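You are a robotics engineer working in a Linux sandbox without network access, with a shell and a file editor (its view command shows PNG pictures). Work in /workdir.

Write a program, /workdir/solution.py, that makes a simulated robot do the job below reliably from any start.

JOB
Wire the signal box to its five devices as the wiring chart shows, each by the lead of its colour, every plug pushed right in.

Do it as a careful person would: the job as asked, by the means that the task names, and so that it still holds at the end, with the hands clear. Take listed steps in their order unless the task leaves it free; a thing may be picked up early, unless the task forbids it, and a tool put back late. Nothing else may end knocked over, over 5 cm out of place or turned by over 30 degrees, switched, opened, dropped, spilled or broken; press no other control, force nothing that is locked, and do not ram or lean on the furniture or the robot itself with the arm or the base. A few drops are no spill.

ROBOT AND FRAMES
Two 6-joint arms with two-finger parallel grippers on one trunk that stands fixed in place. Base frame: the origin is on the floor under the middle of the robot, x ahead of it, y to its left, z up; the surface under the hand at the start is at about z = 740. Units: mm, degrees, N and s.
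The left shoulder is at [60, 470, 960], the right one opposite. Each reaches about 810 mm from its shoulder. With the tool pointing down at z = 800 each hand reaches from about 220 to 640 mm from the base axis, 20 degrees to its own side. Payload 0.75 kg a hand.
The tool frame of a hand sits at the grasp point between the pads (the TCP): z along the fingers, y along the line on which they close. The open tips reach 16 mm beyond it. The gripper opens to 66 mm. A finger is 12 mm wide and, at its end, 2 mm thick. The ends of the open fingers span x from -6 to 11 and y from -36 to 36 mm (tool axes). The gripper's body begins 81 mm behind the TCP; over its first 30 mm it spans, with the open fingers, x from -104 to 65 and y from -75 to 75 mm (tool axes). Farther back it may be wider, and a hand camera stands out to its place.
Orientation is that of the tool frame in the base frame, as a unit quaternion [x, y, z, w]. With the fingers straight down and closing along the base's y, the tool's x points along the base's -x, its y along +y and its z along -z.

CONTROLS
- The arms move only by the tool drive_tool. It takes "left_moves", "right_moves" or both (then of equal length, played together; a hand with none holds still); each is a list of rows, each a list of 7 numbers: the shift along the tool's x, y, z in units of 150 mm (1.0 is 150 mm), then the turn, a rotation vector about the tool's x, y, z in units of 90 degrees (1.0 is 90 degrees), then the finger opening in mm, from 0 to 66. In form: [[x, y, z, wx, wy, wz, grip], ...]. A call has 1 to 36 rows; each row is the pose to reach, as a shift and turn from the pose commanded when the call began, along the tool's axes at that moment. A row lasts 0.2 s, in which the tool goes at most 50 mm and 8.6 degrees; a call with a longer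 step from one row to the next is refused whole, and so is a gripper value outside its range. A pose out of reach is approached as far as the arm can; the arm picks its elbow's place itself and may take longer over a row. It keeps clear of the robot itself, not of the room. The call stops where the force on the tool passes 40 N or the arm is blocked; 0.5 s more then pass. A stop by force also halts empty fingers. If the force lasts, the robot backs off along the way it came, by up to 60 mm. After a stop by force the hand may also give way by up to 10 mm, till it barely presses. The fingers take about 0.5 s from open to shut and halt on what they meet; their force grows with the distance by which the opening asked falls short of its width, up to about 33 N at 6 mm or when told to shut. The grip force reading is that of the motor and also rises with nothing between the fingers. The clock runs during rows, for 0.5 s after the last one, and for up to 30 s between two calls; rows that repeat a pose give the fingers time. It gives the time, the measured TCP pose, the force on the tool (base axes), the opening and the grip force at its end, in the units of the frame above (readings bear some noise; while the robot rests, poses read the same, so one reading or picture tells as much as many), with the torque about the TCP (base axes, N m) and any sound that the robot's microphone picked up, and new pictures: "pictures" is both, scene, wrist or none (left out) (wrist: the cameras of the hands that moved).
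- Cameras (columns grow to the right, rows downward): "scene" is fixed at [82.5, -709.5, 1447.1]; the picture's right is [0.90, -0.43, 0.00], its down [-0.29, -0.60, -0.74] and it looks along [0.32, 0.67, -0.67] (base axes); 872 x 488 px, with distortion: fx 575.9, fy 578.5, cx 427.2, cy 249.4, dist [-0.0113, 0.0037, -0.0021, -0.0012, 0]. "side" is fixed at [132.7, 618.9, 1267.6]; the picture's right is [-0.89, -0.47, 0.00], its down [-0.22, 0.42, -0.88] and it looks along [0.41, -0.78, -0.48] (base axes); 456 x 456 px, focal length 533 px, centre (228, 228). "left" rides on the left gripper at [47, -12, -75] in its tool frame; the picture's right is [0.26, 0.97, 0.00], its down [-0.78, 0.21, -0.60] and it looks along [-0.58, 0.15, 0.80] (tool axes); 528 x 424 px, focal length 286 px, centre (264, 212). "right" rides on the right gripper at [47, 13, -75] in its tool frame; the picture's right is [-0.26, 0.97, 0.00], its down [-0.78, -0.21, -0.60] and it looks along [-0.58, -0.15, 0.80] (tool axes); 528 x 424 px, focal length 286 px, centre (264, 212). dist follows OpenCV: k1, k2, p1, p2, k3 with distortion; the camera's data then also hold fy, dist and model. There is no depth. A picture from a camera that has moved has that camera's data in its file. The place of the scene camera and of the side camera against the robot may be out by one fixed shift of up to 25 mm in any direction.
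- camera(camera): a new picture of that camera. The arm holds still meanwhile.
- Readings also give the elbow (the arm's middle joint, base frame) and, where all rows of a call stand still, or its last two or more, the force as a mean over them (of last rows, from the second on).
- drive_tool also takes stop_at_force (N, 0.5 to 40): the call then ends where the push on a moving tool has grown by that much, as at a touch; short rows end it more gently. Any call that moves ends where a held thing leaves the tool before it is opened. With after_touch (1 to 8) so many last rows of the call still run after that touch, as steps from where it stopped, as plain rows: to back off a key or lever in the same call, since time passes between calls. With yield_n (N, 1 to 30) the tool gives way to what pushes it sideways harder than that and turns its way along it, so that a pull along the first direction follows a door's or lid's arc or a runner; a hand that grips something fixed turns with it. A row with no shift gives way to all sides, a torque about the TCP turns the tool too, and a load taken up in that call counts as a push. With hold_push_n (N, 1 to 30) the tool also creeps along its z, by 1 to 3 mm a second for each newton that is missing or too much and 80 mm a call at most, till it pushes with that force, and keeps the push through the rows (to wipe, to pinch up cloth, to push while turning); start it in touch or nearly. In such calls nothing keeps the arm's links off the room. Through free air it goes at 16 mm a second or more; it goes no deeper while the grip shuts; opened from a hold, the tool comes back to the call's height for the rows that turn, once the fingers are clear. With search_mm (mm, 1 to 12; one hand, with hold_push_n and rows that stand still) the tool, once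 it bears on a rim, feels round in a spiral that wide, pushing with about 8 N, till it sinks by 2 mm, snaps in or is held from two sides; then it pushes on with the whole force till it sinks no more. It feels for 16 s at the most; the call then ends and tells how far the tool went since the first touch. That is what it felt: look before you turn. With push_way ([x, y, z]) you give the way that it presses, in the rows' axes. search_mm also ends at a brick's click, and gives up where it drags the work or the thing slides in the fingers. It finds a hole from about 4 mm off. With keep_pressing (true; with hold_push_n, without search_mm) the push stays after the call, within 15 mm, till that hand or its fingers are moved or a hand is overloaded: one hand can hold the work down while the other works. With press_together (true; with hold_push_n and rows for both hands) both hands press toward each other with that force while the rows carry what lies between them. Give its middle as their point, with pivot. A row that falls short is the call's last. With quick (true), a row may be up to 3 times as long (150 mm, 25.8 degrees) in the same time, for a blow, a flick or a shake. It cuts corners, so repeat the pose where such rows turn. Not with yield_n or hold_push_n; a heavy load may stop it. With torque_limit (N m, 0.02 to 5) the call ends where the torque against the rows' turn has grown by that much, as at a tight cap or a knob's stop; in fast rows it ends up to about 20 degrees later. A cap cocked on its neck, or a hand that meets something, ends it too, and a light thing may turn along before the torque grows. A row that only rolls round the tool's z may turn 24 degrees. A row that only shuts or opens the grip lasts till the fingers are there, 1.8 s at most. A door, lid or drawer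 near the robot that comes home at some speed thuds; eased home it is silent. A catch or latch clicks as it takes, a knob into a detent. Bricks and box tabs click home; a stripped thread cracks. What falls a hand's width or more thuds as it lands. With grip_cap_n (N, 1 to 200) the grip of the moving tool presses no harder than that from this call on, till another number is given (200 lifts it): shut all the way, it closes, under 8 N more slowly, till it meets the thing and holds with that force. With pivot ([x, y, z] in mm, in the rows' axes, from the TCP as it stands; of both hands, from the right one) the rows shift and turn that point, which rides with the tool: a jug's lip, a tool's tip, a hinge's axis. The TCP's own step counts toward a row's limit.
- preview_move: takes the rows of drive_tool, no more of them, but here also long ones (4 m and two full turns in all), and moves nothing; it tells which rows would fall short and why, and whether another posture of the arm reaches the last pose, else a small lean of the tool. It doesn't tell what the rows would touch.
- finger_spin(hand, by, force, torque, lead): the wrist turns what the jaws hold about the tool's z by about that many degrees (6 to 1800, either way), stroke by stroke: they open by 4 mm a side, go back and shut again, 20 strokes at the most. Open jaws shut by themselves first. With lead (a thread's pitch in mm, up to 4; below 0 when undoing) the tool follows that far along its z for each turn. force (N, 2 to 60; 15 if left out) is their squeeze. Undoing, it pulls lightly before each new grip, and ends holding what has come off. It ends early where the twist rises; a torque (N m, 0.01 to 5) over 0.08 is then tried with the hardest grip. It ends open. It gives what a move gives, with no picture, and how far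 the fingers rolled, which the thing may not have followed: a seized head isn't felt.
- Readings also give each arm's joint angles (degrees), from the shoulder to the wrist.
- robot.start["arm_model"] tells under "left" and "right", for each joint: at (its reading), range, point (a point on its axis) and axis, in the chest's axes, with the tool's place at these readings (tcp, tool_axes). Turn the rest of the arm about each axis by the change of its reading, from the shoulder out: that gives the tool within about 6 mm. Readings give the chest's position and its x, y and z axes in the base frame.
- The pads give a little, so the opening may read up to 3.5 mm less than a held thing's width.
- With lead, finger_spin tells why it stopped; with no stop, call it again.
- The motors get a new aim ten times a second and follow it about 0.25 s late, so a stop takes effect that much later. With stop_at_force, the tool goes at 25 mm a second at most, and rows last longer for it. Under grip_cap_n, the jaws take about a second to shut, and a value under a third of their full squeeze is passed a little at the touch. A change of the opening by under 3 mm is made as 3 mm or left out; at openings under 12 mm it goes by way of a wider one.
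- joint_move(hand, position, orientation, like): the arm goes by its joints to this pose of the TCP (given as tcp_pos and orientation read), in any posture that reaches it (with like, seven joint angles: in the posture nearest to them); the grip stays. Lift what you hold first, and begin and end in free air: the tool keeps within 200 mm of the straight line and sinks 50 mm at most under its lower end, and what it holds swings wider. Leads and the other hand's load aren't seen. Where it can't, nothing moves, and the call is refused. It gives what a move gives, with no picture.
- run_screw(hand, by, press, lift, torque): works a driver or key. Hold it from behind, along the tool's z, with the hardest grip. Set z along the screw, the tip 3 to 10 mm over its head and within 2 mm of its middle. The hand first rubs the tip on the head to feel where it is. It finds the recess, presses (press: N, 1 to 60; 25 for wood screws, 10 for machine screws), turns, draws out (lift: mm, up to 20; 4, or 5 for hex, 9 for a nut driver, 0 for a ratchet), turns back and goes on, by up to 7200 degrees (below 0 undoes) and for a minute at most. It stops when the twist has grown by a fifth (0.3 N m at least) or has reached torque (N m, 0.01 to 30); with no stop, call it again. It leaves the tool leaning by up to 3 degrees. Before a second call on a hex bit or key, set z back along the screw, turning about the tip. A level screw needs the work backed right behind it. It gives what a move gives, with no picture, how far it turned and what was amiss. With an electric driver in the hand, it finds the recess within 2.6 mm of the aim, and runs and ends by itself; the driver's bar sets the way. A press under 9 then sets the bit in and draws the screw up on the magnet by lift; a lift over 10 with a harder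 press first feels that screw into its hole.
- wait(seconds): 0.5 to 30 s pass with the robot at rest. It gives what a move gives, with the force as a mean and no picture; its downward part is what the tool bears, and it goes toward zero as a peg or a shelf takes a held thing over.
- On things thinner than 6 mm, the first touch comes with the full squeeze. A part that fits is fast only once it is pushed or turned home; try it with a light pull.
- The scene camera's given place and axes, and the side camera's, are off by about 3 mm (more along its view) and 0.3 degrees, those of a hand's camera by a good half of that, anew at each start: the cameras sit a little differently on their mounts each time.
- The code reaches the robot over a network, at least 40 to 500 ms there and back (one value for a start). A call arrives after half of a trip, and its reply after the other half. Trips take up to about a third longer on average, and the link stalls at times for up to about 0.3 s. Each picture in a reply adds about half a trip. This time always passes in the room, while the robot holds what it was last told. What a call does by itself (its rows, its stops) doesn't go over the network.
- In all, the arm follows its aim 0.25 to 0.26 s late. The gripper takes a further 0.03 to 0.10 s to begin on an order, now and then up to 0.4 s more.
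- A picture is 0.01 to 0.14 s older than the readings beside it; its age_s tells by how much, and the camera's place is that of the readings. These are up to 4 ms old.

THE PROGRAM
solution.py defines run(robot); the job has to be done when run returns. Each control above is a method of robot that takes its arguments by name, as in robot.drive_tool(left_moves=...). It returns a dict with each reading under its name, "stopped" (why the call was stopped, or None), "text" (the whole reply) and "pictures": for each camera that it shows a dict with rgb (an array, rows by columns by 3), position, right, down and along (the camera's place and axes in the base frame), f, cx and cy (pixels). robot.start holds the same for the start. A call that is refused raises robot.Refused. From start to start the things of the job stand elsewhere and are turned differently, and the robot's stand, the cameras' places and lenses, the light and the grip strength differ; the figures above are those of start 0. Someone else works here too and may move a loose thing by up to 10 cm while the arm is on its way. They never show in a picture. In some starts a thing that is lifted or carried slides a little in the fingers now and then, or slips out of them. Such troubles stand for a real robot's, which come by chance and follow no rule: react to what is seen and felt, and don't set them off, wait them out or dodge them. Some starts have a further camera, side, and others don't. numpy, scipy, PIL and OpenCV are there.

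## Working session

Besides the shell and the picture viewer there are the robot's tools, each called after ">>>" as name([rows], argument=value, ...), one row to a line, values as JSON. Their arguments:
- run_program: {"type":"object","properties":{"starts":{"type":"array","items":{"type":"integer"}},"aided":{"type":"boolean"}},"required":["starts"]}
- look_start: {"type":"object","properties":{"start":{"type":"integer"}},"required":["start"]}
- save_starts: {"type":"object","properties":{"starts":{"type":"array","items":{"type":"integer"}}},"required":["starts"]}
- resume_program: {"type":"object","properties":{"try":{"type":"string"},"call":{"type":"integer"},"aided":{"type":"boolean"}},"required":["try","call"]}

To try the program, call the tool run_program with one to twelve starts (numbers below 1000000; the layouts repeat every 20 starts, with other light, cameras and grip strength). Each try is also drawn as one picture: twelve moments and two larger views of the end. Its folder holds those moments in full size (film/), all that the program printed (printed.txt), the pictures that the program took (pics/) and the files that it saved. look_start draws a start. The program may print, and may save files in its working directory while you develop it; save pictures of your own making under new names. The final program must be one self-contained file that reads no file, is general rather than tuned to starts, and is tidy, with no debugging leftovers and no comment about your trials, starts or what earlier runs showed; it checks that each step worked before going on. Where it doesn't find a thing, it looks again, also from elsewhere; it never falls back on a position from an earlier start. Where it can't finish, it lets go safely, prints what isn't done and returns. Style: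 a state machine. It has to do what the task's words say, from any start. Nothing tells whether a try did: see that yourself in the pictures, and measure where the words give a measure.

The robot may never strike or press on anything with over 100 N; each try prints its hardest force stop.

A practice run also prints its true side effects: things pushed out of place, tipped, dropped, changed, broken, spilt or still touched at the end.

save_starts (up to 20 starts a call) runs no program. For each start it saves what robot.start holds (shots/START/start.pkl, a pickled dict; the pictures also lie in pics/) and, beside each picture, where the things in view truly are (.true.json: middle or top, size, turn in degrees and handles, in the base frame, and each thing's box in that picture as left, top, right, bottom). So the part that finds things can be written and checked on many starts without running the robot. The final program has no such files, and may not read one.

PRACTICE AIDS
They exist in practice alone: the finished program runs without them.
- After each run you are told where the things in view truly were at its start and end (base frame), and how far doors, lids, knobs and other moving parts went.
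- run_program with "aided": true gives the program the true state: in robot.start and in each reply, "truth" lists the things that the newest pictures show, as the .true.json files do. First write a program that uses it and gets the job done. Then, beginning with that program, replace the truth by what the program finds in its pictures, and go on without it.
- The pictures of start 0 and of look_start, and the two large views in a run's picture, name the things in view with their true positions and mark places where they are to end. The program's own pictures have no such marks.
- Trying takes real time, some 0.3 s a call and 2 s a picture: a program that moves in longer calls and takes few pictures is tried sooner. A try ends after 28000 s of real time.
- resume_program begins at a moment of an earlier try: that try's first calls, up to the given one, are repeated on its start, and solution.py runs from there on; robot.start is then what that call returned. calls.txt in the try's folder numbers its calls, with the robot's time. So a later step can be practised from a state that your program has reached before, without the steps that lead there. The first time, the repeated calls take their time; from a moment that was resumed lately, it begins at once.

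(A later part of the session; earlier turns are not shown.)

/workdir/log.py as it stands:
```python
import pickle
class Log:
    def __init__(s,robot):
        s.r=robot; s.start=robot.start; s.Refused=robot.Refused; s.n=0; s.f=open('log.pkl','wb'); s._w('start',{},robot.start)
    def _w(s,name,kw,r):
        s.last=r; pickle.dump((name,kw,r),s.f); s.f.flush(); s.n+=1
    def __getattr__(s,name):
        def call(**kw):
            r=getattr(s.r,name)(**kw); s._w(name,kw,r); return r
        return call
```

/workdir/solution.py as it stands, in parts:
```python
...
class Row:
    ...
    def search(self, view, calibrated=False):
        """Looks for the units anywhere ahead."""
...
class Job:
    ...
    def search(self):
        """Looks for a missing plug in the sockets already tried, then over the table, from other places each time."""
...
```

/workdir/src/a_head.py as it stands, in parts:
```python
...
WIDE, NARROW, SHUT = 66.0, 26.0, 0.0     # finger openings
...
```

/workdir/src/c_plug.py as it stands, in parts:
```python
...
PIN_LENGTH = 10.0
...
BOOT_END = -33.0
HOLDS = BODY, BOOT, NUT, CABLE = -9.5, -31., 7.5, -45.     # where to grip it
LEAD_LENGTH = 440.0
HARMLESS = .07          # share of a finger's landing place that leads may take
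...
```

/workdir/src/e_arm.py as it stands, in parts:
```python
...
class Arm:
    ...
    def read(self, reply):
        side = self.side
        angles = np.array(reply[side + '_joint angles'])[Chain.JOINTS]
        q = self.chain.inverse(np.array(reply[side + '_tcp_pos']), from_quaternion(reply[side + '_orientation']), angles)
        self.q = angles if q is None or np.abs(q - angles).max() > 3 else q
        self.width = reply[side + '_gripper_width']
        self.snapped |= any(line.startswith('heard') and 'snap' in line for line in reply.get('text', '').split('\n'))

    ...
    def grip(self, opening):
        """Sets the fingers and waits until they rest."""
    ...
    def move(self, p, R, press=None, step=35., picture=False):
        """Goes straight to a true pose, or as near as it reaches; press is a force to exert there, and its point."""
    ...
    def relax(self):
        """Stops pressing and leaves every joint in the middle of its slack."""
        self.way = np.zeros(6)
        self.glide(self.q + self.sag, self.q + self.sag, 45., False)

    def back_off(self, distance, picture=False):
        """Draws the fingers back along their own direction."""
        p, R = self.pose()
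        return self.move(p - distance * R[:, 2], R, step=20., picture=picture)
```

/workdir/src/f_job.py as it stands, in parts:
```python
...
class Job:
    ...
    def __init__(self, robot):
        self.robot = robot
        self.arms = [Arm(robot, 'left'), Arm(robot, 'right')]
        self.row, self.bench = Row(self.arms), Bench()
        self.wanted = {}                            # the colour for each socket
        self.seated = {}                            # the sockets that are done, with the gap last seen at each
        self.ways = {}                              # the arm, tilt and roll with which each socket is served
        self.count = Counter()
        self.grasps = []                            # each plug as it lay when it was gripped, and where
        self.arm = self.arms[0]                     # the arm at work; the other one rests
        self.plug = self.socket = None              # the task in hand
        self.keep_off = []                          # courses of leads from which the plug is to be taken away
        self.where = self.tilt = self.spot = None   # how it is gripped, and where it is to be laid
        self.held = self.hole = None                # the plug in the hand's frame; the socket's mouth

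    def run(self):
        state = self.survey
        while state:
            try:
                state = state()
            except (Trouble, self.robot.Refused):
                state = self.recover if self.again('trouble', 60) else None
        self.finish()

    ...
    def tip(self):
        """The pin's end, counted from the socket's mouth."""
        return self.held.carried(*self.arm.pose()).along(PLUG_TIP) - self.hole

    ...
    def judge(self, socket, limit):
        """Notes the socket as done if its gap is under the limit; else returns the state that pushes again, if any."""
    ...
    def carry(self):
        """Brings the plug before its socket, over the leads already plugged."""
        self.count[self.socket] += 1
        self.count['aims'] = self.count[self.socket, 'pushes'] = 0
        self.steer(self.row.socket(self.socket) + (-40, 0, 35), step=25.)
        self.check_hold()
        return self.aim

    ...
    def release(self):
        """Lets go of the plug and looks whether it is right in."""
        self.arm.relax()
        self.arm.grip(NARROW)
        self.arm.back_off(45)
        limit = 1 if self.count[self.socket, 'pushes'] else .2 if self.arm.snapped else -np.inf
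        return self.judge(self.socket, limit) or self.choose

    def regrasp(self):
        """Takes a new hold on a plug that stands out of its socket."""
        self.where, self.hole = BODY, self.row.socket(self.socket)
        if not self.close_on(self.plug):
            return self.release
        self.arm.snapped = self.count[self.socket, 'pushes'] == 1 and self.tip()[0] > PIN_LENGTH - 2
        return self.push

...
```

```bash
cd /workdir; python - <<'E'
s=open('src/f_job.py').read()
def rep(a,b):
    global s
    assert s.count(a)==1,a
    s=s.replace(a,b)
rep('''        self.ways = {}       ''','''        self.latched = set()                        # the sockets at which the plug was heard to snap in
        self.ways = {}       ''')
rep('''        self.count['aims'] = self.count[self.socket, 'pushes'] = 0
''','''        self.count['aims'] = self.count[self.socket, 'pushes'] = 0
        self.latched.discard(self.socket)
''')
rep('''        """Lets go of the plug and looks whether it is right in."""
        self.arm.relax()
        self.arm.grip(NARROW)
        self.arm.back_off(45)
        limit = 1 if self.count[self.socket, 'pushes'] else .2 if self.arm.snapped else -np.inf
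        return self.judge(self.socket, limit) or self.choose
''','''        """Lets go of the plug and looks whether it is right in; one that has not snapped is pushed twice more anyway."""
        if self.arm.snapped:
            self.latched.add(self.socket)
        self.arm.relax()
        self.arm.grip(NARROW)
        self.arm.back_off(45)
        pushes = self.count[self.socket, 'pushes']
        limit = -np.inf if self.socket not in self.latched and pushes < 2 else 1 if pushes else .2
        return self.judge(self.socket, limit) or self.choose
''')
rep('''        self.arm.snapped = self.count[self.socket, 'pushes'] == 1 and self.tip()[0] > PIN_LENGTH - 2
''','''        self.arm.snapped = (self.socket in self.latched and self.count[self.socket, 'pushes'] == 1
                            and self.tip()[0] > PIN_LENGTH - 2)
''')
open('src/f_job.py','w').write(s)
E
cat src/b_row.py src/d_chart.py
```

```text
# ------------------------------------------------------------------ lettering

def arc(x, y, rx, ry, first, last):
    a = np.radians(np.linspace(first, last, 16))
    return list(zip(x + rx * np.cos(a), y + ry * np.sin(a)))


CAP = 14.1
STEM = [(2.85, -1), (2.85, 15)]
FONT = {  # a bold sans: each letter as its width and its strokes
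    ' ': (5.7, []),
    'A': (14.8, [[(1.6, -1), (7.1, 14), (7.7, 14), (13.1, -1)], [(4, 4.7), (10.8, 4.7)]]),
    'C': (14.8, [arc(7.9, 7.05, 5.55, 6.05, 42, 318)]),
    'D': (14.8, [STEM, [(3, 1.1)] + arc(6.6, 7.05, 5.8, 5.95, -90, 90) + [(3, 13)]]),
    'E': (13.7, [STEM, [(3, 13), (11.3, 13)], [(3, 7.1), (10.7, 7.1)], [(3, 1.1), (11.7, 1.1)]]),
    'G': (15.9, [arc(8.1, 7.05, 5.75, 6.05, 45, 305) + [(13.2, 3), (13.2, 6.3), (9.4, 6.3)]]),
    'H': (14.8, [STEM, [(11.9, -1), (11.9, 15)], [(3, 7.25), (11.9, 7.25)]]),
    'I': (5.7, [STEM]),
    'K': (14.8, [STEM, [(3.5, 5.6), (13.3, 15)], [(6.6, 8), (13.6, -1)]]),
    'L': (12.5, [STEM, [(3, 1.1), (10.8, 1.1)]]),
    'M': (17.1, [[(2.7, -1), (2.7, 14), (3.7, 14), (8.5, .3), (13.4, 14), (14.4, 14), (14.4, -1)]]),
    'N': (14.8, [[(2.7, -1), (2.7, 14), (3.3, 14), (11.5, 0), (12.1, 0), (12.1, 15)]]),
    'O': (15.9, [arc(7.95, 7.05, 5.65, 6.05, 0, 180), arc(7.95, 7.05, 5.65, 6.05, 180, 360)]),
    'P': (13.7, [STEM, [(3, 6.1)] + arc(7.7, 9.55, 3.8, 3.45, -90, 90) + [(3, 13)]]),
    'R': (14.8, [STEM, [(3, 6.5)] + arc(8.3, 9.75, 3.7, 3.25, -90, 90) + [(3, 13)], [(8.7, 6.2), (13.3, -1)]]),
    'S': (13.7, [arc(6.7, 10.4, 4.2, 2.75, 15, 255) + arc(6.8, 4, 4.6, 3.05, 75, -165)]),
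    'T': (12.5, [[(6.25, -1), (6.25, 13)], [(1.4, 13), (11.1, 13)]]),
    'U': (14.8, [[(2.7, 15)] + arc(7.35, 5.4, 4.65, 4.45, 180, 360) + [(12, 15)]]),
    '1': (11.4, [[(2.3, 10.9), (5.9, 13.4), (6.2, 13.4), (6.2, 1)], [(2.4, .9), (9.7, .9)]]),
    '2': (11.4, [arc(5.7, 10.1, 3.3, 3.05, 165, -35) + [(3, 3.4), (1.9, 1.1), (9.5, 1.1)]]),
    '3': (11.4, [arc(5.6, 10.3, 3.25, 2.85, 160, -100), arc(5.6, 4.15, 3.6, 3.2, 100, -165)]),
    '4': (11.4, [[(8.05, -1), (8.05, 14), (7.4, 14), (1.3, 4.3), (1.3, 3.9), (10.1, 3.9)]]),
    '5': (11.4, [[(8.9, 13), (3, 13), (2.5, 7.3)] + arc(5.7, 4.7, 3.65, 3.75, 125, -155)]),
}


def text_width(text):
    return sum(FONT[c][0] for c in text)


def lettering(text, height, width, step, span=None):
    """Ink picture of a text, or of a span of it, in pixels of the given step."""
    k, pad = 12, 4
    ink = np.zeros((int((CAP + 2 * pad) * k), int((text_width(text) + 2 * pad) * k)), np.uint8)
    for i, c in enumerate(text):
        for stroke in FONT[c][1]:
            for x in pad + text_width(text[:i]) + np.array([-.2, .2]):
                line = np.array([(x + a, pad + CAP - b) for a, b in stroke]) * k - .5
                cv2.polylines(ink, [np.int32(line * 16)], False, 255, int(2.35 * k), cv2.LINE_8, 4)
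    ink[:int((pad - .1) * k)] = ink[int((pad + CAP + .1) * k):] = 0
    first, last = span or (0, text_width(text))
    sx, sy = step * k * text_width(text) / width, step * k * CAP / height
    w, h = int((last - first) * k / sx + 2.4 / step), int((height + 3) / step)
    M = np.array([[sx, 0, (pad + (first + last) / 2) * k - .5 - (w - 1) / 2 * sx],
                  [0, sy, (pad + CAP / 2) * k - .5 - (h - 1) / 2 * sy]])
    ink = cv2.GaussianBlur(ink.astype(np.float32) / 255, (0, 0), .4 * sx)
    return cv2.warpAffine(ink, M, (w, h), flags=cv2.INTER_LINEAR | cv2.WARP_INVERSE_MAP)


def likeness(image, ink):
    """Normalised correlation at each shift; a faint grain keeps blank areas from matching."""
    grain = np.float32(np.add.outer(np.arange(image.shape[0]), np.arange(image.shape[1])) % 2)
    return cv2.matchTemplate(image + 2 * grain, ink, cv2.TM_CCOEFF_NORMED)


# ------------------------------------------------------------------ the box and the devices

UNITS = ('BOX',) + DEVICES
SOCKET_HEIGHT = 42.0
PORT_PITCH = 40.0
DEVICE_LABELS = {  # letter height, width, and whether the letters on the face are light
    'DOOR': (10.2, 45.0, True), 'CHUCK': (9.3, 44.7, True), 'AIR': (11.0, 27.1, False),
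    'LAMP': (11.0, 44.0, True), 'STOP': (11.0, 40.8, False)}


class Mark:
    """A socket or a piece of lettering; its offset counts from the middle of its unit's front foot."""

    def __init__(self, unit, offset, ink, step, on_top=False, socket=None, weight=1):
        self.unit, self.offset, self.ink, self.step = unit, np.array(offset, float), np.float32(ink), step
        self.down, self.normal = (-X, Z) if on_top else (-Z, -X)
        self.socket, self.weight = socket, weight

    def scores(self, view, place, across, upward):
        """How well it matches at each shift from the place."""
        h, w = self.ink.shape
        flat = view.flatten(view.value if self.socket else view.gray, place, -Y * self.step, self.down * self.step,
                            w + 2 * int(across / self.step), h + 2 * int(upward / self.step))
        blur = max(.6, .8 * np.linalg.norm(place - view.t) / view.f / self.step)
        ink = cv2.GaussianBlur(self.ink, (0, 0), blur, borderType=cv2.BORDER_REPLICATE)
        return likeness(flat, ink)

    def best(self, scores, view, place):
        """The best match's score and pixel."""
        i, j = np.unravel_index(scores.argmax(), scores.shape)
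        rows, columns = scores.shape
        if not (0 < i < rows - 1 and 0 < j < columns - 1):
            return 0, None
        di, dj = (.5 * (a - c) / min(a - 2 * b + c, -1e-9) for a, b, c in (scores[i - 1:i + 2, j], scores[i, j - 1:j + 2]))
        shift = -Y * (j + dj - columns // 2) + self.down * (i + di - rows // 2)
        return scores[i, j], view.project(place + self.step * shift)


def make_marks(step, by_letter):
    marks = []

    def text(unit, words, offset, height, width, light=False, on_top=False):
        whole = text_width(words)
        spans = [(text_width(words[:i]), text_width(words[:i + 1])) for i, c in enumerate(words) if c != ' ']
        for span in spans if by_letter else [(0, whole)]:
            ink = lettering(words, height, width, step, span) * (1 if light else -1)
            middle = offset - Y * (sum(span) - whole) / 2 * width / whole
            marks.append(Mark(unit, middle, ink, step, on_top, weight=min(len(words), 3)))

    def socket(unit, name, y):
        n = int(8.5 / step)
        radius = np.hypot(*np.mgrid[-n:n + 1, -n:n + 1]) * step
        hole, rim = (np.clip((r - radius) / step + .5, 0, 1) for r in (5.05, 5.9))
        ink = rim - hole if unit == 'LAMP' else -hole
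        marks.append(Mark(unit, (0, y, SOCKET_HEIGHT), ink, step, socket=name))

    for name, (height, width, light) in DEVICE_LABELS.items():
        socket(name, name, 0)
        text(name, name, np.array([0, .2, 15.3]), height, width, light)
        if by_letter:
            text(name, name, np.array([12.7, .2, 70.3]), height, width, on_top=True)
    for i, port in enumerate(PORTS):
        y = PORT_PITCH * (2 - i)
        socket('BOX', port, y)
        text('BOX', port, np.array([0, y + .15, 64.4]), 13.4, 11)
        if by_letter:
            text('BOX', port, np.array([16.3, y + .15, 80.3]), 15.6, 13, on_top=True)
    text('BOX', 'CELL SIGNALS', np.array([0, .1, 14.15]), 9, 90.3)
    return marks


class Row:
    """Where the box and the devices stand, fitted together with the errors of both arms."""
    ARM_SPREAD = np.r_[2, 1.5, 1.5, 5, 2, 5, [2] * 3, [.2] * 3, [4] * 3]

    def __init__(self, arms):
        self.arms, self.views = arms, []
        self.words, self.letters = make_marks(1., False), make_marks(.35, True)
        self.sockets = {m.socket: m for m in self.letters if m.socket}
        self.face, self.y = None, {}

    def place(self, mark):
        return np.array([self.face, self.y[mark.unit], TABLE]) + mark.offset

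    def socket(self, name):
        return self.place(self.sockets[name])

    def socket_seen(self, name, view):
        """The socket's place as this view alone shows it."""
        for mark, pixel in view.sightings:
            if mark.socket == name:
                ray = view.R @ np.r_[pixel - view.centre, view.f]
                return view.t + ray * (self.face - view.t[0]) / ray[0]
        return self.socket(name)

    def search(self, view, calibrated=False):
        """Looks for the units anywhere ahead."""
        R, t, best = view.R, view.t, None
        for roll in [0] if calibrated else (-8, -4, 0, 4, 8):
            view.R, view.t = turn(X * roll) @ R, view.hand + turn(X * roll) @ (t - view.hand)
            for face in [self.face] if calibrated else view.hand[0] + np.arange(80, 281, 25):
                foot = np.array([face, view.t[1], TABLE])
                scores = [m.scores(view, foot + m.offset, 220, 35) for m in self.words]
                votes = {unit: cv2.blur(sum(m.weight * cv2.dilate(np.clip(s - .5, 0, 1), np.ones((5, 5)))
                                            for m, s in zip(self.words, scores) if m.unit == unit), (5, 5))
                         for unit in UNITS}
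                total = cv2.dilate(np.array([v.max(1) for v in votes.values()]), np.ones((1, 7))).sum(0)
                if best is None or total.max() > best[0]:
                    best = total.max(), total.argmax(), foot, scores, votes, view.R, view.t
        _, level, foot, scores, votes, view.R, view.t = best
        rows, columns = np.indices(scores[0].shape)
        for unit, vote in votes.items():
            i, j = np.unravel_index(np.where(np.abs(rows - level) < 7, vote, 0).argmax(), vote.shape)
            if vote[i, j] < (2 if unit == 'BOX' else .9):
                continue
            near = np.hypot(rows - i, columns - j) < 7
            for mark, score in zip(self.words, scores):
                if mark.unit == unit:
                    match, pixel = mark.best(np.where(near, score, score - 1), view, foot + mark.offset)
                    if match > .65:
                        view.sightings.append((mark, pixel))
            self.y.setdefault(unit, foot[1] - (j - vote.shape[1] // 2))
            self.face = self.face or foot[0]
        view.place()
        if view not in self.views:
            self.views.append(view)

    def measure(self, view, reach=4.):
        """Finds the single letters and sockets near where they are expected."""
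        view.sightings = []
        for mark in self.letters:
            if mark.unit not in self.y:
                continue
            place = self.place(mark)
            distance = np.linalg.norm(view.t - place)
            if view.sees(place) and distance < 400 and (view.t - place) @ mark.normal > .35 * distance:
                match, pixel = mark.best(mark.scores(view, place, reach, reach), view, place)
                if match > .72:
                    view.sightings.append((mark, pixel))
        if view not in self.views:
            self.views.append(view)

    def misses(self, view):
        """How many pixels each sighting lies off."""
        return np.array([np.linalg.norm(view.project(self.place(m)) - pixel) for m, pixel in view.sightings])

    def adjust(self, noises):
        """Robust Gauss-Newton steps over all sightings, one for each pixel noise given."""
        size = len(self.ARM_SPREAD)
        for noise in noises:
            prior = np.r_[np.tile(self.ARM_SPREAD ** -2., 2), np.full(1 + len(UNITS), 1e-4)]
            A, b = np.diag(prior), -prior * np.r_[self.arms[0].errors, self.arms[1].errors, np.zeros(1 + len(UNITS))]
            for view in (v for v in self.views if v.sightings):
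                P = np.array([self.place(m) for m, _ in view.sightings])
                d, n, first = (P - view.t) @ view.R, len(P), size * self.arms.index(view.arm)
                moves = np.zeros((n, len(b), 3))
                moves[:, first:first + size] = np.concatenate([
                    -np.radians(np.cross(view.joint_axes, P[:, None] - view.joint_points)) @ view.R,
                    np.tile(-view.hand_axes.T @ view.R, (n, 1, 1)),
                    np.radians(np.cross(d[:, None], np.eye(3))),
                    np.tile(-view.R, (n, 1, 1))], axis=1)
                moves[:, 2 * size] = X @ view.R
                moves[range(n), [2 * size + 1 + UNITS.index(m.unit) for m, _ in view.sightings]] = Y @ view.R
                depth = d[:, None, 2:]
                J = view.f * (moves[..., :2] - moves[..., 2:] * d[:, None, :2] / depth) / depth
                error = np.array([pixel for _, pixel in view.sightings]) - view.project(P)
                weight = 1 / (noise ** 2 + (error ** 2).sum(1) / 4)
                A += np.einsum('n,nik,njk->ij', weight, J, J, optimize=True)
                b += np.einsum('n,nik,nk->i', weight, J, error)
            step = np.linalg.solve(A, b)
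            for i, arm in enumerate(self.arms):
                arm.errors += step[i * size:(i + 1) * size]
            self.face += step[2 * size]
            for unit in self.y:
                self.y[unit] += step[2 * size + 1 + UNITS.index(unit)]
            for view in self.views:
                view.place()

    def calibrate(self):
        self.adjust((30, 15, 8, 4, 2, 1.5, 1.5))
        for reach in (4., 2.5):
            for view in self.views:
                self.measure(view, reach)
            self.adjust((2, 1, .5, .5))


# ------------------------------------------------------------------ the chart

def read_chart(view, face, votes):
    """Reads what stands at the two ends of each coloured line; keeps the best match of each pair in votes."""
    middle = np.array([face + 210, view.t[1], TABLE + 160])
    down = turn(Y * 30) @ -Z
    gray = view.flatten(view.gray, middle, -Y, down, 900, 500)
    paper = .6 * np.percentile(view.gray, 95)
    for colour in HUES:
        tint = view.flatten(view.tint[colour], middle, -Y, down, 900, 500)
        count, labels, boxes, _ = cv2.connectedComponentsWithStats(np.uint8(tint > .4))
        for label in (k for k in range(1, count) if boxes[k, 2] > 110 and boxes[k, 3] < .5 * boxes[k, 2]):
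            rows, columns = np.nonzero(labels == label)
            slope = np.degrees(np.arctan(np.polyfit(columns, rows, 1)[0]))
            for names, end, middle_at, width in ((PORTS, columns.min(), -29, 60), (DEVICES, columns.max(), 58, 150)):
                at = float(end), float(rows[np.abs(columns - end) < 6].mean())
                M = cv2.getRotationMatrix2D(at, slope, 1)
                M[:, 2] += np.array([width / 2 - middle_at, 24]) - at
                field = cv2.warpAffine(gray, M, (width, 48))
                for name in names if np.median(field) > paper else ():
                    votes[colour, name] = max(votes.get((colour, name), 0), text_match(field, name.center(3)))


def text_match(field, text):
    best = 0
    for height in np.geomspace(15, 30, 11):
        for stretch in (.92, 1, 1.08):
            ink = cv2.GaussianBlur(lettering(text, height, stretch * height / CAP * text_width(text), 1.), (0, 0), 1)
            if ink.shape[1] < field.shape[1]:
                best = max(best, likeness(field, -ink).max())
    return best


def wiring_from(votes):
    """Each colour's port and device, or None while the chart is not read beyond doubt."""
    wiring = {colour: [] for colour in HUES}
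    for names in (PORTS, DEVICES):
        table = np.array([[votes.get((colour, name), 0) for name in names] for colour in HUES])
        rows, columns = linear_sum_assignment(-table)
        if table[rows, columns].min() < .78 or (table.argmax(1) != columns).any():
            return None
        for colour, column in zip(HUES, columns):
            wiring[colour].append(names[column])
    return wiring
```

```bash
cd /workdir; cat mk.sh; ./mk.sh final; python - <<'E'
import ast,re,collections
src=open('solution.py').read()
t=ast.parse(src)
names=collections.Counter()
for n in ast.walk(t):
    if isinstance(n,ast.Name) and isinstance(n.ctx,ast.Load): names[n.id]+=1
    if isinstance(n,ast.Attribute) and isinstance(n.ctx,ast.Load): names[n.attr]+=1
defs=set()
for n in ast.walk(t):
    if isinstance(n,(ast.FunctionDef,ast.ClassDef)): defs.add(n.name)
    if isinstance(n,ast.Name) and isinstance(n.ctx,ast.Store): defs.add(n.id)
    if isinstance(n,ast.Attribute) and isinstance(n.ctx,ast.Store): defs.add(n.attr)
    if isinstance(n,ast.alias): defs.add(n.asname or n.name)
print('unused',[d for d in defs if not names[d]])
for f in ast.walk(t):
    if isinstance(f,ast.FunctionDef):
        loads={n.id for n in ast.walk(f) if isinstance(n,ast.Name) and isinstance(n.ctx,ast.Load)}
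        st={n.id for n in ast.walk(f) if isinstance(n,ast.Name) and isinstance(n.ctx,ast.Store)}|{a.arg for a in f.args.args}
        u=st-loads-{'_','self'}
        if u: print(f.name,u)
print(max(map(len,src.split('\n'))), len(src.split('\n')))
print([l for l in src.split('\n') if re.search(r'open\(|pickle|truth|print',l)])
E
grep -n "back_off(" solution.py
```

```text
#!/bin/sh
cd /workdir; if [ "$1" = final ]; then cat src/*.py > solution.py; else cat src/*.py log.py dev.py $1 > solution.py; fi; python -m py_compile solution.py && wc -l solution.py
1459 solution.py
unused ['BOOT', '_']
129 1460
["            print('The hand could not go back to its rest: %s' % trouble)", "            print('Not done: nothing is wired, as the box, the devices or the chart could not be made out.')", "            print('Not done: the %s lead is not plugged into %s.' % (self.wanted[socket], socket))"]
895:    def back_off(self, distance, picture=False):
1271:        arm.back_off(70)
1400:        self.arm.back_off(45)
1428:            self.arm.back_off(40)
1448:            self.arm.back_off(30)
```

```bash
cd /workdir; python - <<'E'
def edit(p,*prs):
    s=open(p).read()
    for a,b in prs:
        assert s.count(a)==1,a
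        s=s.replace(a,b)
    open(p,'w').write(s)
edit('src/e_arm.py',('def back_off(self, distance, picture=False):','def back_off(self, distance):'),
 ('        return self.move(p - distance * R[:, 2], R, step=20., picture=picture)','        self.move(p - distance * R[:, 2], R, step=20.)'))
edit('src/f_job.py',('''            except (Trouble, self.robot.Refused):
                state = self.recover''','''            except (Trouble, self.robot.Refused, np.linalg.LinAlgError, cv2.error):
                state = self.recover'''))
edit('src/c_plug.py',("HOLDS = BODY, BOOT, NUT, CABLE = -9.5, -31., 7.5, -45.     # where to grip it\n","BODY, BOOT, NUT, CABLE = -9.5, -31., 7.5, -45.     # where it may be gripped\nHOLDS = BODY, BOOT, NUT, CABLE\n"))
E
./mk.sh final; cp -r src old/src_ctx8b; cp solution.py old/final_ctx8b.py
```

```text
1460 solution.py
```

>>> run_program(starts=[1000,1001,1002,1003,1004,1005,1006,1007,1008,1009])

```text
start 1000: the program ran to its end; ended at 1270 s after 648 calls; force stops 0; side effects: none; picture: runs/024_start1000/film.png
truly, at the start (base frame, mm): green lead middle [378.0, 210.0, 743.0]; green plug middle [511.0, 233.0, 748.0], turned -94.0 degrees; green plug middle [506.0, 168.0, 748.0], turned -94.0 degrees; yellow lead middle [345.0, 32.0, 743.0]; yellow plug middle [479.0, 43.0, 748.0], turned -100.0 degrees; yellow plug middle [468.0, -22.0, 748.0], turned -100.0 degrees; blue lead middle [311.0, -230.0, 746.0]; blue plug middle [444.0, -255.0, 748.0], turned -113.0 degrees; blue plug middle [416.0, -314.0, 748.0], turned -113.0 degrees; orange lead middle [316.0, -207.0, 744.0]; orange plug middle [421.0, -122.0, 748.0], turned -65.0 degrees; orange plug middle [449.0, -186.0, 748.0], turned -64.0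 degrees; red lead middle [367.0, -372.0, 743.0]; red plug middle [500.0, -392.0, 748.0], turned -113.0 degrees; red plug middle [475.0, -453.0, 748.0], turned -113.0 degrees
truly, at the end (base frame, mm): green lead middle [406.0, 13.0, 759.0]; green plug middle [533.0, 60.0, 782.0], turned -90.0 degrees; green plug middle [533.0, -40.0, 782.0], turned -90.0 degrees; yellow lead middle [425.0, 13.0, 763.0]; yellow plug middle [533.0, 150.0, 782.0], turned -89.0 degrees; yellow plug middle [533.0, -120.0, 782.0], turned -89.0 degrees; blue lead middle [414.0, -185.0, 762.0]; blue plug middle [533.0, -80.0, 782.0], turned -90.0 degrees; blue plug middle [533.0, -290.0, 782.0], turned -90.0 degrees; orange lead middle [410.0, -279.0, 760.0]; orange plug middle [533.0, -200.0, 782.0], turned -90.0 degrees; orange plug middle [533.0, -365.0, 782.0], turned -90.0 degrees; red lead middle [425.0, -300.0, 767.0]; red plug middle [533.0, -160.0, 782.0], turned -90.0 degrees; red plug middle [533.0, -440.0, 782.0], turned -90.0 degrees

start 1001: the program ran to its end; ended at 646 s after 386 calls; force stops 0; side effects: none; picture: runs/024_start1001/film.png
truly, at the start (base frame, mm): green lead middle [291.0, 161.0, 743.0]; green plug middle [425.0, 168.0, 748.0], turned -101.0 degrees; green plug middle [412.0, 103.0, 748.0], turned -101.0 degrees; yellow lead middle [343.0, 80.0, 743.0]; yellow plug middle [481.0, 72.0, 748.0], turned -115.0 degrees; yellow plug middle [453.0, 13.0, 748.0], turned -115.0 degrees; blue lead middle [354.0, -278.0, 743.0]; blue plug middle [487.0, -263.0, 748.0], turned -97.0 degrees; blue plug middle [479.0, -328.0, 748.0], turned -97.0 degrees; orange lead middle [335.0, -155.0, 743.0]; orange plug middle [433.0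, -63.0, 748.0], turned -61.0 degrees; orange plug middle [465.0, -121.0, 748.0], turned -61.0 degrees; red lead middle [322.0, -398.0, 743.0]; red plug middle [454.0, -371.0, 748.0], turned -93.0 degrees; red plug middle [451.0, -437.0, 748.0], turned -93.0 degrees; wiring chart middle [747.0, -142.0, 908.0], turned -93.0 degrees
truly, at the end (base frame, mm): green lead middle [407.0, 3.0, 760.0]; green plug middle [533.0, 60.0, 782.0], turned -90.0 degrees; green plug middle [533.0, -40.0, 782.0], turned -90.0 degrees; yellow lead middle [425.0, 10.0, 763.0]; yellow plug middle [533.0, 150.0, 782.0], turned -90.0 degrees; yellow plug middle [533.0, -120.0, 782.0], turned -90.0 degrees; blue lead middle [422.0, -210.0, 764.0]; blue plug middle [533.0, -80.0, 782.0], turned -89.0 degrees; blue plug middle [533.0, -290.0, 782.0], turned -90.0 degrees; orange lead middle [415.0, -257.0, 766.0]; orange plug middle [533.0, -200.0, 782.0], turned -90.0 degrees; orange plug middle [533.0, -365.0, 782.0], turned -90.0 degrees; red lead middle [432.0, -281.0, 767.0]; red plug middle [533.0, -160.0, 782.0], turned -90.0 degrees; red plug middle [533.0, -440.0, 782.0], turned -90.0 degrees

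start 1002: the program ran to its end; ended at 971 s after 610 calls; force stops 1, the hardest at 40 N; side effects: none; picture: runs/024_start1002/film.png
truly, at the start (base frame, mm): green lead middle [290.0, 190.0, 743.0]; green plug middle [422.0, 167.0, 748.0], turned -114.0 degrees; green plug middle [396.0, 107.0, 748.0], turned -114.0 degrees; yellow lead middle [351.0, 26.0, 743.0]; yellow plug middle [476.0, 75.0, 748.0], turned -83.0 degrees; yellow plug middle [484.0, 9.0, 748.0], turned -83.0 degrees; blue lead middle [360.0, -271.0, 744.0]; blue plug middle [490.0, -245.0, 748.0], turned -93.0 degrees; blue plug middle [491.0, -302.0, 748.0], turned -90.0 degrees; orange lead middle [352.0, -210.0, 744.0]; orange plug middle [462.0, -132.0, 748.0], turned -68.0 degrees; orange plug middle [484.0, -192.0, 748.0], turned -69.0 degrees; red lead middle [370.0, -457.0, 743.0]; red plug middle [498.0, -417.0, 748.0], turned -87.0 degrees; red plug middle [502.0, -483.0, 748.0], turned -87.0 degrees
truly, at the end (base frame, mm): green lead middle [406.0, 10.0, 763.0]; green plug middle [533.0, 60.0, 783.0], turned -90.0 degrees; green plug middle [533.0, -40.0, 782.0], turned -91.0 degrees; yellow lead middle [426.0, 13.0, 760.0]; yellow plug middle [533.0, 150.0, 782.0], turned -89.0 degrees; yellow plug middle [533.0, -120.0, 782.0], turned -91.0 degrees; blue lead middle [426.0, -194.0, 766.0]; blue plug middle [533.0, -80.0, 782.0], turned 89.0 degrees; blue plug middle [532.0, -290.0, 782.0], turned 88.0 degrees; orange lead middle [402.0, -191.0, 763.0]; orange plug middle [533.0, -200.0, 782.0], turned -91.0 degrees; orange plug middle [381.0, -69.0, 751.0], turned 5.0 degrees; red lead middle [433.0, -280.0, 769.0]; red plug middle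 [533.0, -160.0, 781.0], turned -90.0 degrees; red plug middle [533.0, -440.0, 782.0], turned -91.0 degrees
Not done: the orange lead is not plugged into LAMP.

start 1003: the program ran to its end; ended at 575 s after 349 calls; force stops 0; side effects: none; picture: runs/024_start1003/film.png
truly, at the start (base frame, mm): green lead middle [364.0, 185.0, 743.0]; green plug middle [488.0, 236.0, 748.0], turned -82.0 degrees; green plug middle [498.0, 170.0, 748.0], turned -82.0 degrees; yellow lead middle [324.0, 50.0, 743.0]; yellow plug middle [456.0, 79.0, 748.0], turned -92.0 degrees; yellow plug middle [454.0, 13.0, 748.0], turned -92.0 degrees; blue lead middle [380.0, -265.0, 744.0]; blue plug middle [498.0, -240.0, 748.0], turned -101.0 degrees; blue plug middle [521.0, -303.0, 748.0], turned -96.0 degrees; orange lead middle [327.0, -198.0, 743.0]; orange plug middle [433.0, -113.0, 748.0], turned -64.0 degrees; orange plug middle [456.0, -170.0, 748.0], turned -67.0 degrees; red lead middle [353.0, -456.0, 743.0]; red plug middle [481.0, -416.0, 748.0], turned -87.0 degrees; red plug middle [485.0, -482.0, 748.0], turned -87.0 degrees; wiring chart middle [753.0, -106.0, 908.0], turned -89.0 degrees
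truly, at the end (base frame, mm): green lead middle [406.0, 8.0, 762.0]; green plug middle [533.0, 60.0, 782.0], turned -90.0 degrees; green plug middle [533.0, -40.0, 782.0], turned -90.0 degrees; yellow lead middle [425.0, 14.0, 762.0]; yellow plug middle [533.0, 150.0, 782.0], turned -90.0 degrees; yellow plug middle [533.0, -120.0, 782.0], turned -90.0 degrees; blue lead middle [414.0, -190.0, 761.0]; blue plug middle [533.0, -80.0, 782.0], turned -90.0 degrees; blue plug middle [533.0, -290.0, 782.0], turned -90.0 degrees; orange lead middle [436.0, -276.0, 777.0]; orange plug middle [533.0, -200.0, 782.0], turned -90.0 degrees; orange plug middle [533.0, -365.0, 782.0], turned 90.0 degrees; red lead middle [426.0, -299.0, 766.0]; red plug middle [533.0, -160.0, 782.0], turned -90.0 degrees; red plug middle [534.0, -440.0, 782.0], turned -90.0 degrees

start 1004: the program ran to its end; ended at 614 s after 361 calls; force stops 1, the hardest at 40 N; side effects: none; picture: runs/024_start1004/film.png
truly, at the start (base frame, mm): green lead middle [332.0, 94.0, 743.0]; green plug middle [430.0, 192.0, 748.0], turned -58.0 degrees; green plug middle [457.0, 131.0, 748.0], turned -58.0 degrees; yellow lead middle [290.0, -20.0, 743.0]; yellow plug middle [421.0, 18.0, 748.0], turned -83.0 degrees; yellow plug middle [417.0, -24.0, 748.0], turned -82.0 degrees; blue lead middle [284.0, -265.0, 743.0]; blue plug middle [393.0, -186.0, 748.0], turned -68.0 degrees; blue plug middle [418.0, -247.0, 748.0], turned -68.0 degrees; orange lead middle [332.0, -133.0, 743.0]; orange plug middle [455.0, -113.0, 748.0], turned -83.0 degrees; orange plug middle [462.0, -178.0, 748.0], turned -84.0 degrees; red lead middle [359.0, -400.0, 743.0]; red plug middle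 [483.0, -349.0, 748.0], turned -82.0 degrees; red plug middle [492.0, -414.0, 748.0], turned -82.0 degrees; wiring chart middle [754.0, -142.0, 908.0], turned -95.0 degrees
truly, at the end (base frame, mm): green lead middle [406.0, 11.0, 761.0]; green plug middle [533.0, 60.0, 781.0], turned -89.0 degrees; green plug middle [533.0, -40.0, 782.0], turned -91.0 degrees; yellow lead middle [425.0, 15.0, 763.0]; yellow plug middle [533.0, 150.0, 782.0], turned -90.0 degrees; yellow plug middle [533.0, -120.0, 782.0], turned -90.0 degrees; blue lead middle [423.0, -213.0, 762.0]; blue plug middle [533.0, -80.0, 782.0], turned -90.0 degrees; blue plug middle [533.0, -290.0, 782.0], turned -90.0 degrees; orange lead middle [445.0, -302.0, 764.0]; orange plug middle [533.0, -200.0, 781.0], turned -90.0 degrees; orange plug middle [533.0, -365.0, 782.0], turned -91.0 degrees; red lead middle [437.0, -315.0, 768.0]; red plug middle [533.0, -160.0, 782.0], turned -90.0 degrees; red plug middle [533.0, -440.0, 782.0], turned -90.0 degrees

start 1005: the program ran to its end; ended at 811 s after 504 calls; force stops 1, the hardest at 40 N; side effects: none; picture: runs/024_start1005/film.png
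truly, at the start (base frame, mm): green lead middle [276.0, 116.0, 743.0]; green plug middle [409.0, 143.0, 748.0], turned -94.0 degrees; green plug middle [404.0, 77.0, 748.0], turned -95.0 degrees; yellow lead middle [360.0, 78.0, 744.0]; yellow plug middle [490.0, 45.0, 748.0], turned -119.0 degrees; yellow plug middle [459.0, -13.0, 748.0], turned -119.0 degrees; blue lead middle [270.0, -227.0, 743.0]; blue plug middle [396.0, -180.0, 748.0], turned -85.0 degrees; blue plug middle [403.0, -244.0, 748.0], turned -83.0 degrees; orange lead middle [369.0, -161.0, 743.0]; orange plug middle [461.0, -142.0, 748.0], turned -55.0 degrees; orange plug middle [499.0, -197.0, 748.0], turned -56.0 degrees; red lead middle [316.0, -391.0, 743.0]; red plug middle [431.0, -320.0, 748.0], turned -73.0 degrees; red plug middle [451.0, -383.0, 748.0], turned -73.0 degrees; wiring chart middle [752.0, -105.0, 908.0], turned -86.0 degrees
truly, at the end (base frame, mm): green lead middle [406.0, 5.0, 759.0]; green plug middle [533.0, 60.0, 782.0], turned -90.0 degrees; green plug middle [533.0, -40.0, 782.0], turned -91.0 degrees; yellow lead middle [425.0, 16.0, 762.0]; yellow plug middle [533.0, 150.0, 782.0], turned -90.0 degrees; yellow plug middle [533.0, -120.0, 783.0], turned -90.0 degrees; blue lead middle [416.0, -196.0, 762.0]; blue plug middle [533.0, -80.0, 783.0], turned -89.0 degrees; blue plug middle [534.0, -290.0, 782.0], turned -90.0 degrees; orange lead middle [434.0, -231.0, 767.0]; orange plug middle [534.0, -200.0, 782.0], turned -90.0 degrees; orange plug middle [534.0, -365.0, 782.0], turned -90.0 degrees; red lead middle [426.0, -298.0, 765.0]; red plug middle [534.0, -160.0, 782.0], turned -90.0 degrees; red plug middle [534.0, -440.0, 782.0], turned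 -90.0 degrees

start 1006: the program ran to its end; ended at 685 s after 378 calls; force stops 0; side effects: none; picture: runs/024_start1006/film.png
truly, at the start (base frame, mm): green lead middle [345.0, 233.0, 743.0]; green plug middle [476.0, 202.0, 748.0], turned -117.0 degrees; green plug middle [446.0, 144.0, 748.0], turned -117.0 degrees; yellow lead middle [356.0, 77.0, 743.0]; yellow plug middle [490.0, 67.0, 748.0], turned -109.0 degrees; yellow plug middle [469.0, 4.0, 748.0], turned -109.0 degrees; blue lead middle [305.0, -237.0, 743.0]; blue plug middle [438.0, -221.0, 748.0], turned -97.0 degrees; blue plug middle [430.0, -286.0, 748.0], turned -97.0 degrees; orange lead middle [331.0, -24.0, 743.0]; orange plug middle [463.0, -47.0, 748.0], turned -114.0 degrees; orange plug middle [436.0, -107.0, 748.0], turned -114.0 degrees; red lead middle [275.0, -402.0, 743.0]; red plug middle [389.0, -331.0, 748.0], turned -72.0 degrees; red plug middle [409.0, -393.0, 748.0], turned -72.0 degrees; wiring chart middle [746.0, -106.0, 908.0], turned -89.0 degrees
truly, at the end (base frame, mm): green lead middle [406.0, 9.0, 762.0]; green plug middle [533.0, 60.0, 782.0], turned -90.0 degrees; green plug middle [533.0, -40.0, 782.0], turned -90.0 degrees; yellow lead middle [425.0, 15.0, 761.0]; yellow plug middle [533.0, 150.0, 782.0], turned -89.0 degrees; yellow plug middle [533.0, -120.0, 783.0], turned -90.0 degrees; blue lead middle [415.0, -183.0, 762.0]; blue plug middle [533.0, -80.0, 782.0], turned -90.0 degrees; blue plug middle [533.0, -290.0, 782.0], turned -90.0 degrees; orange lead middle [410.0, -281.0, 761.0]; orange plug middle [533.0, -200.0, 782.0], turned -90.0 degrees; orange plug middle [533.0, -365.0, 782.0], turned -90.0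 degrees; red lead middle [425.0, -299.0, 767.0]; red plug middle [534.0, -160.0, 782.0], turned -90.0 degrees; red plug middle [533.0, -440.0, 782.0], turned -90.0 degrees

start 1007: the program ran to its end; ended at 516 s after 310 calls; force stops 0; side effects: none; picture: runs/024_start1007/film.png
truly, at the start (base frame, mm): green lead middle [364.0, 86.0, 743.0]; green plug middle [459.0, 184.0, 748.0], turned -58.0 degrees; green plug middle [491.0, 126.0, 748.0], turned -57.0 degrees; yellow lead middle [323.0, -9.0, 743.0]; yellow plug middle [454.0, 21.0, 748.0], turned -88.0 degrees; yellow plug middle [452.0, -28.0, 748.0], turned -88.0 degrees; blue lead middle [338.0, -248.0, 743.0]; blue plug middle [469.0, -231.0, 748.0], turned -98.0 degrees; blue plug middle [466.0, -297.0, 748.0], turned -96.0 degrees; orange lead middle [315.0, -89.0, 743.0]; orange plug middle [448.0, -72.0, 748.0], turned -97.0 degrees; orange plug middle [440.0, -138.0, 748.0], turned -97.0 degrees; red lead middle [304.0, -369.0, 743.0]; red plug middle [438.0, -361.0, 748.0], turned -102.0 degrees; red plug middle [425.0, -426.0, 748.0], turned -102.0 degrees
truly, at the end (base frame, mm): green lead middle [405.0, 12.0, 763.0]; green plug middle [533.0, 60.0, 782.0], turned -91.0 degrees; green plug middle [533.0, -39.0, 782.0], turned -93.0 degrees; yellow lead middle [425.0, 14.0, 762.0]; yellow plug middle [533.0, 150.0, 782.0], turned -90.0 degrees; yellow plug middle [533.0, -120.0, 782.0], turned -90.0 degrees; blue lead middle [414.0, -189.0, 761.0]; blue plug middle [533.0, -80.0, 782.0], turned -89.0 degrees; blue plug middle [533.0, -290.0, 782.0], turned -90.0 degrees; orange lead middle [409.0, -283.0, 762.0]; orange plug middle [533.0, -200.0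, 783.0], turned -90.0 degrees; orange plug middle [533.0, -365.0, 782.0], turned -90.0 degrees; red lead middle [427.0, -299.0, 761.0]; red plug middle [533.0, -160.0, 782.0], turned -90.0 degrees; red plug middle [533.0, -440.0, 782.0], turned -90.0 degrees

start 1008: the program ran to its end; ended at 664 s after 433 calls; force stops 2, the hardest at 40 N; side effects: none; picture: runs/024_start1008/film.png
truly, at the start (base frame, mm): green lead middle [273.0, 16.0, 743.0]; green plug middle [393.0, 76.0, 748.0], turned -78.0 degrees; green plug middle [407.0, 11.0, 748.0], turned -78.0 degrees; yellow lead middle [372.0, -32.0, 744.0]; yellow plug middle [475.0, 50.0, 748.0], turned -64.0 degrees; yellow plug middle [504.0, -9.0, 748.0], turned -64.0 degrees; blue lead middle [350.0, -351.0, 743.0]; blue plug middle [433.0, -245.0, 748.0], turned -55.0 degrees; blue plug middle [473.0, -298.0, 748.0], turned -52.0 degrees; orange lead middle [353.0, -162.0, 743.0]; orange plug middle [451.0, -70.0, 748.0], turned -61.0 degrees; orange plug middle [483.0, -128.0, 748.0], turned -61.0 degrees; red lead middle [275.0, -386.0, 745.0]; red plug middle [396.0, -327.0, 748.0], turned -75.0 degrees; red plug middle [408.0, -388.0, 748.0], turned -78.0 degrees; wiring chart middle [762.0, -133.0, 908.0], turned -91.0 degrees
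truly, at the end (base frame, mm): green lead middle [407.0, 3.0, 760.0]; green plug middle [533.0, 60.0, 782.0], turned -90.0 degrees; green plug middle [533.0, -40.0, 782.0], turned -90.0 degrees; yellow lead middle [424.0, 17.0, 762.0]; yellow plug middle [533.0, 150.0, 782.0], turned -90.0 degrees; yellow plug middle [533.0, -120.0, 782.0], turned -90.0 degrees; blue lead middle [414.0, -189.0, 763.0]; blue plug middle [533.0, -80.0, 782.0], turned -90.0 degrees; blue plug middle [533.0, -290.0, 782.0], turned -90.0 degrees; orange lead middle [410.0, -280.0, 760.0]; orange plug middle [533.0, -200.0, 782.0], turned -90.0 degrees; orange plug middle [533.0, -365.0, 782.0], turned -90.0 degrees; red lead middle [432.0, -300.0, 758.0]; red plug middle [533.0, -160.0, 781.0], turned -90.0 degrees; red plug middle [533.0, -440.0, 783.0], turned -90.0 degrees

start 1009: the program ran to its end; ended at 559 s after 335 calls; force stops 0; side effects: none; picture: runs/024_start1009/film.png
truly, at the start (base frame, mm): green lead middle [344.0, 171.0, 743.0]; green plug middle [478.0, 177.0, 748.0], turned -102.0 degrees; green plug middle [465.0, 112.0, 748.0], turned -102.0 degrees; yellow lead middle [277.0, 34.0, 743.0]; yellow plug middle [410.0, 15.0, 748.0], turned -112.0 degrees; yellow plug middle [385.0, -46.0, 748.0], turned -112.0 degrees; blue lead middle [319.0, -295.0, 743.0]; blue plug middle [408.0, -195.0, 748.0], turned -56.0 degrees; blue plug middle [445.0, -249.0, 748.0], turned -56.0 degrees; orange lead middle [387.0, -71.0, 743.0]; orange plug middle [509.0, -6.0, 748.0], turned -103.0 degrees; orange plug middle [494.0, -70.0, 748.0], turned -103.0 degrees; red lead middle [364.0, -408.0, 743.0]; red plug middle [473.0, -330.0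, 748.0], turned -69.0 degrees; red plug middle [497.0, -392.0, 748.0], turned -69.0 degrees
truly, at the end (base frame, mm): green lead middle [406.0, 16.0, 762.0]; green plug middle [533.0, 60.0, 782.0], turned -91.0 degrees; green plug middle [533.0, -40.0, 782.0], turned -91.0 degrees; yellow lead middle [424.0, 15.0, 765.0]; yellow plug middle [533.0, 150.0, 782.0], turned -90.0 degrees; yellow plug middle [533.0, -120.0, 782.0], turned -90.0 degrees; blue lead middle [415.0, -187.0, 759.0]; blue plug middle [533.0, -80.0, 782.0], turned -90.0 degrees; blue plug middle [533.0, -290.0, 782.0], turned -90.0 degrees; orange lead middle [420.0, -311.0, 763.0]; orange plug middle [533.0, -200.0, 782.0], turned -90.0 degrees; orange plug middle [533.0, -365.0, 782.0], turned -90.0 degrees; red lead middle [427.0, -299.0, 762.0]; red plug middle [533.0, -160.0, 782.0], turned -89.0 degrees; red plug middle [533.0, -440.0, 782.0], turned -90.0 degrees
```

```bash
cd /workdir; ls runs/024_start1002 runs/024_start1002/film; ls runs/024_start1002/pics | wc -l; head -c 1200 runs/024_start1002/calls.txt
```

```text
runs/024_start1002:
calls.txt
film
film.png
pics
printed.txt
solution.py

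runs/024_start1002/film:
00_0s.png
01_43s.png
02_78s.png
03_113s.png
04_158s.png
05_221s.png
06_344s.png
07_471s.png
08_613s.png
09_716s.png
10_837s.png
11_971s.png
292
1 2.7 s drive_tool
2 6.7 s drive_tool
3 9.9 s drive_tool
4 14.5 s drive_tool
5 16.6 s drive_tool
6 20.1 s drive_tool
7 23.7 s drive_tool
8 26.9 s drive_tool
9 36.4 s drive_tool
10 41.0 s drive_tool
11 43.1 s drive_tool
12 44.5 s drive_tool
13 45.6 s drive_tool
14 46.8 s drive_tool
15 47.9 s drive_tool
16 49.1 s drive_tool
17 50.2 s drive_tool
18 51.2 s drive_tool
19 53.1 s drive_tool
20 54.7 s drive_tool
21 56.0 s drive_tool
22 57.9 s drive_tool
23 60.0 s drive_tool
24 61.1 s drive_tool
25 62.3 s drive_tool
26 63.6 s drive_tool
27 64.8 s drive_tool
28 66.0 s drive_tool
29 67.1 s drive_tool
30 68.4 s drive_tool
31 69.6 s drive_tool
32 70.7 s drive_tool
33 71.9 s drive_tool
34 73.4 s drive_tool
35 75.0 s drive_tool
36 77.9 s drive_tool
37 79.8 s drive_tool
38 81.0 s drive_tool
39 82.1 s drive_tool
40 83.5 s drive_tool
41 84.6 s drive_tool
42 85.8 s drive_tool
43 87.0 s drive_tool
44 87.9 s drive_tool
45 89.7 s drive_tool
46 91.8 s drive_tool
47 93.2 s drive_tool
48 95.1 s drive_tool
49 96.9 s drive_tool
50 98.0 s drive_tool
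51 99.4 s drive_tool
52 100.8 s drive_tool
53 101.9 s drive_tool
54 103.1 s drive_tool
55 104.2 s drive_tool
56 105.4 s drive_tool
57 106.5 s drive_tool
58 107.8 
```

View /workdir/runs/024_start1002/film.png

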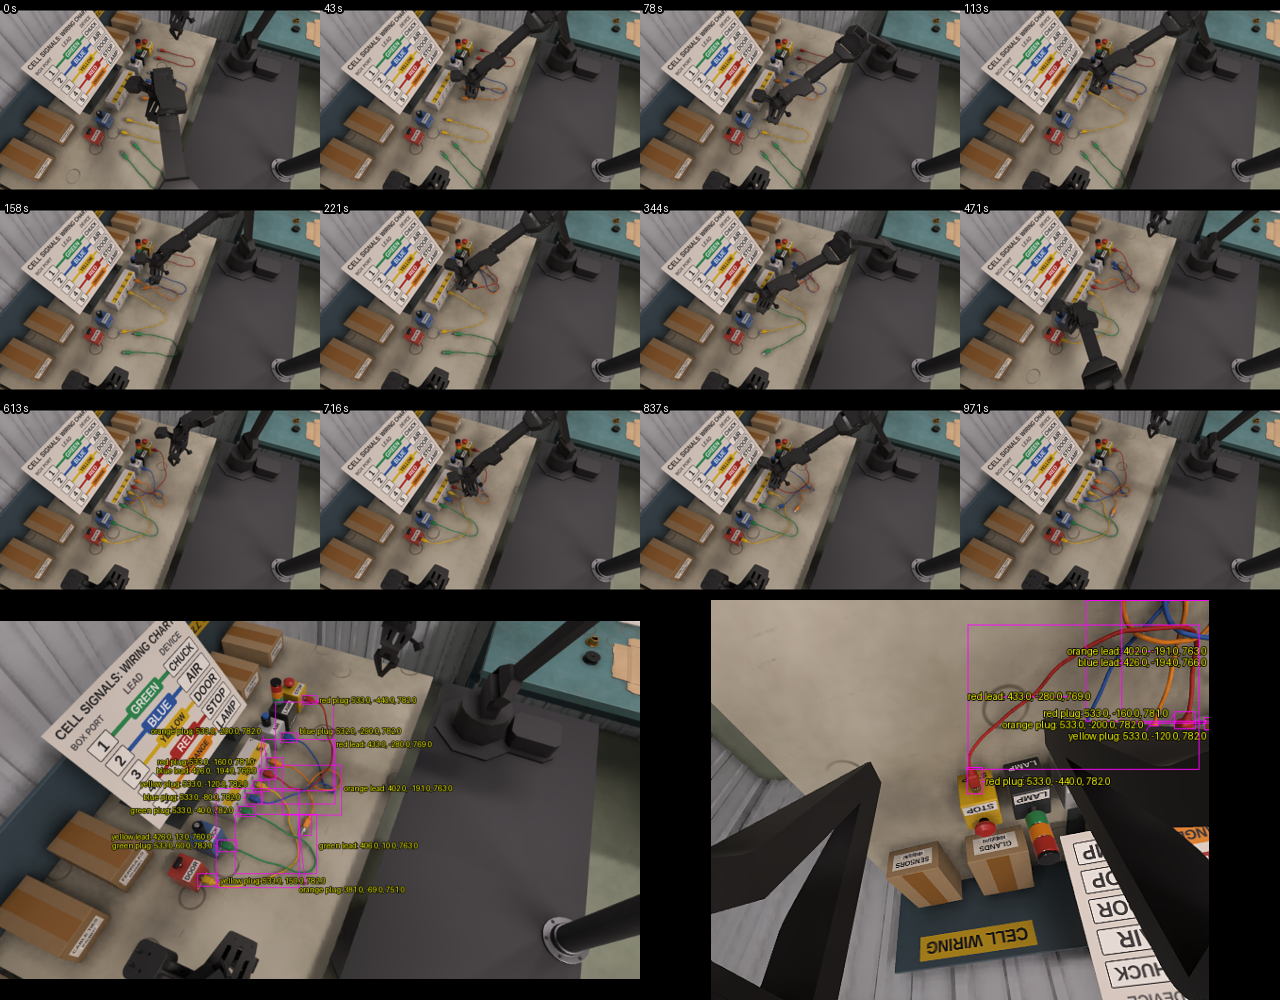

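```bash
cd /workdir; ./mk.sh
```

```text
1523 solution.py
```

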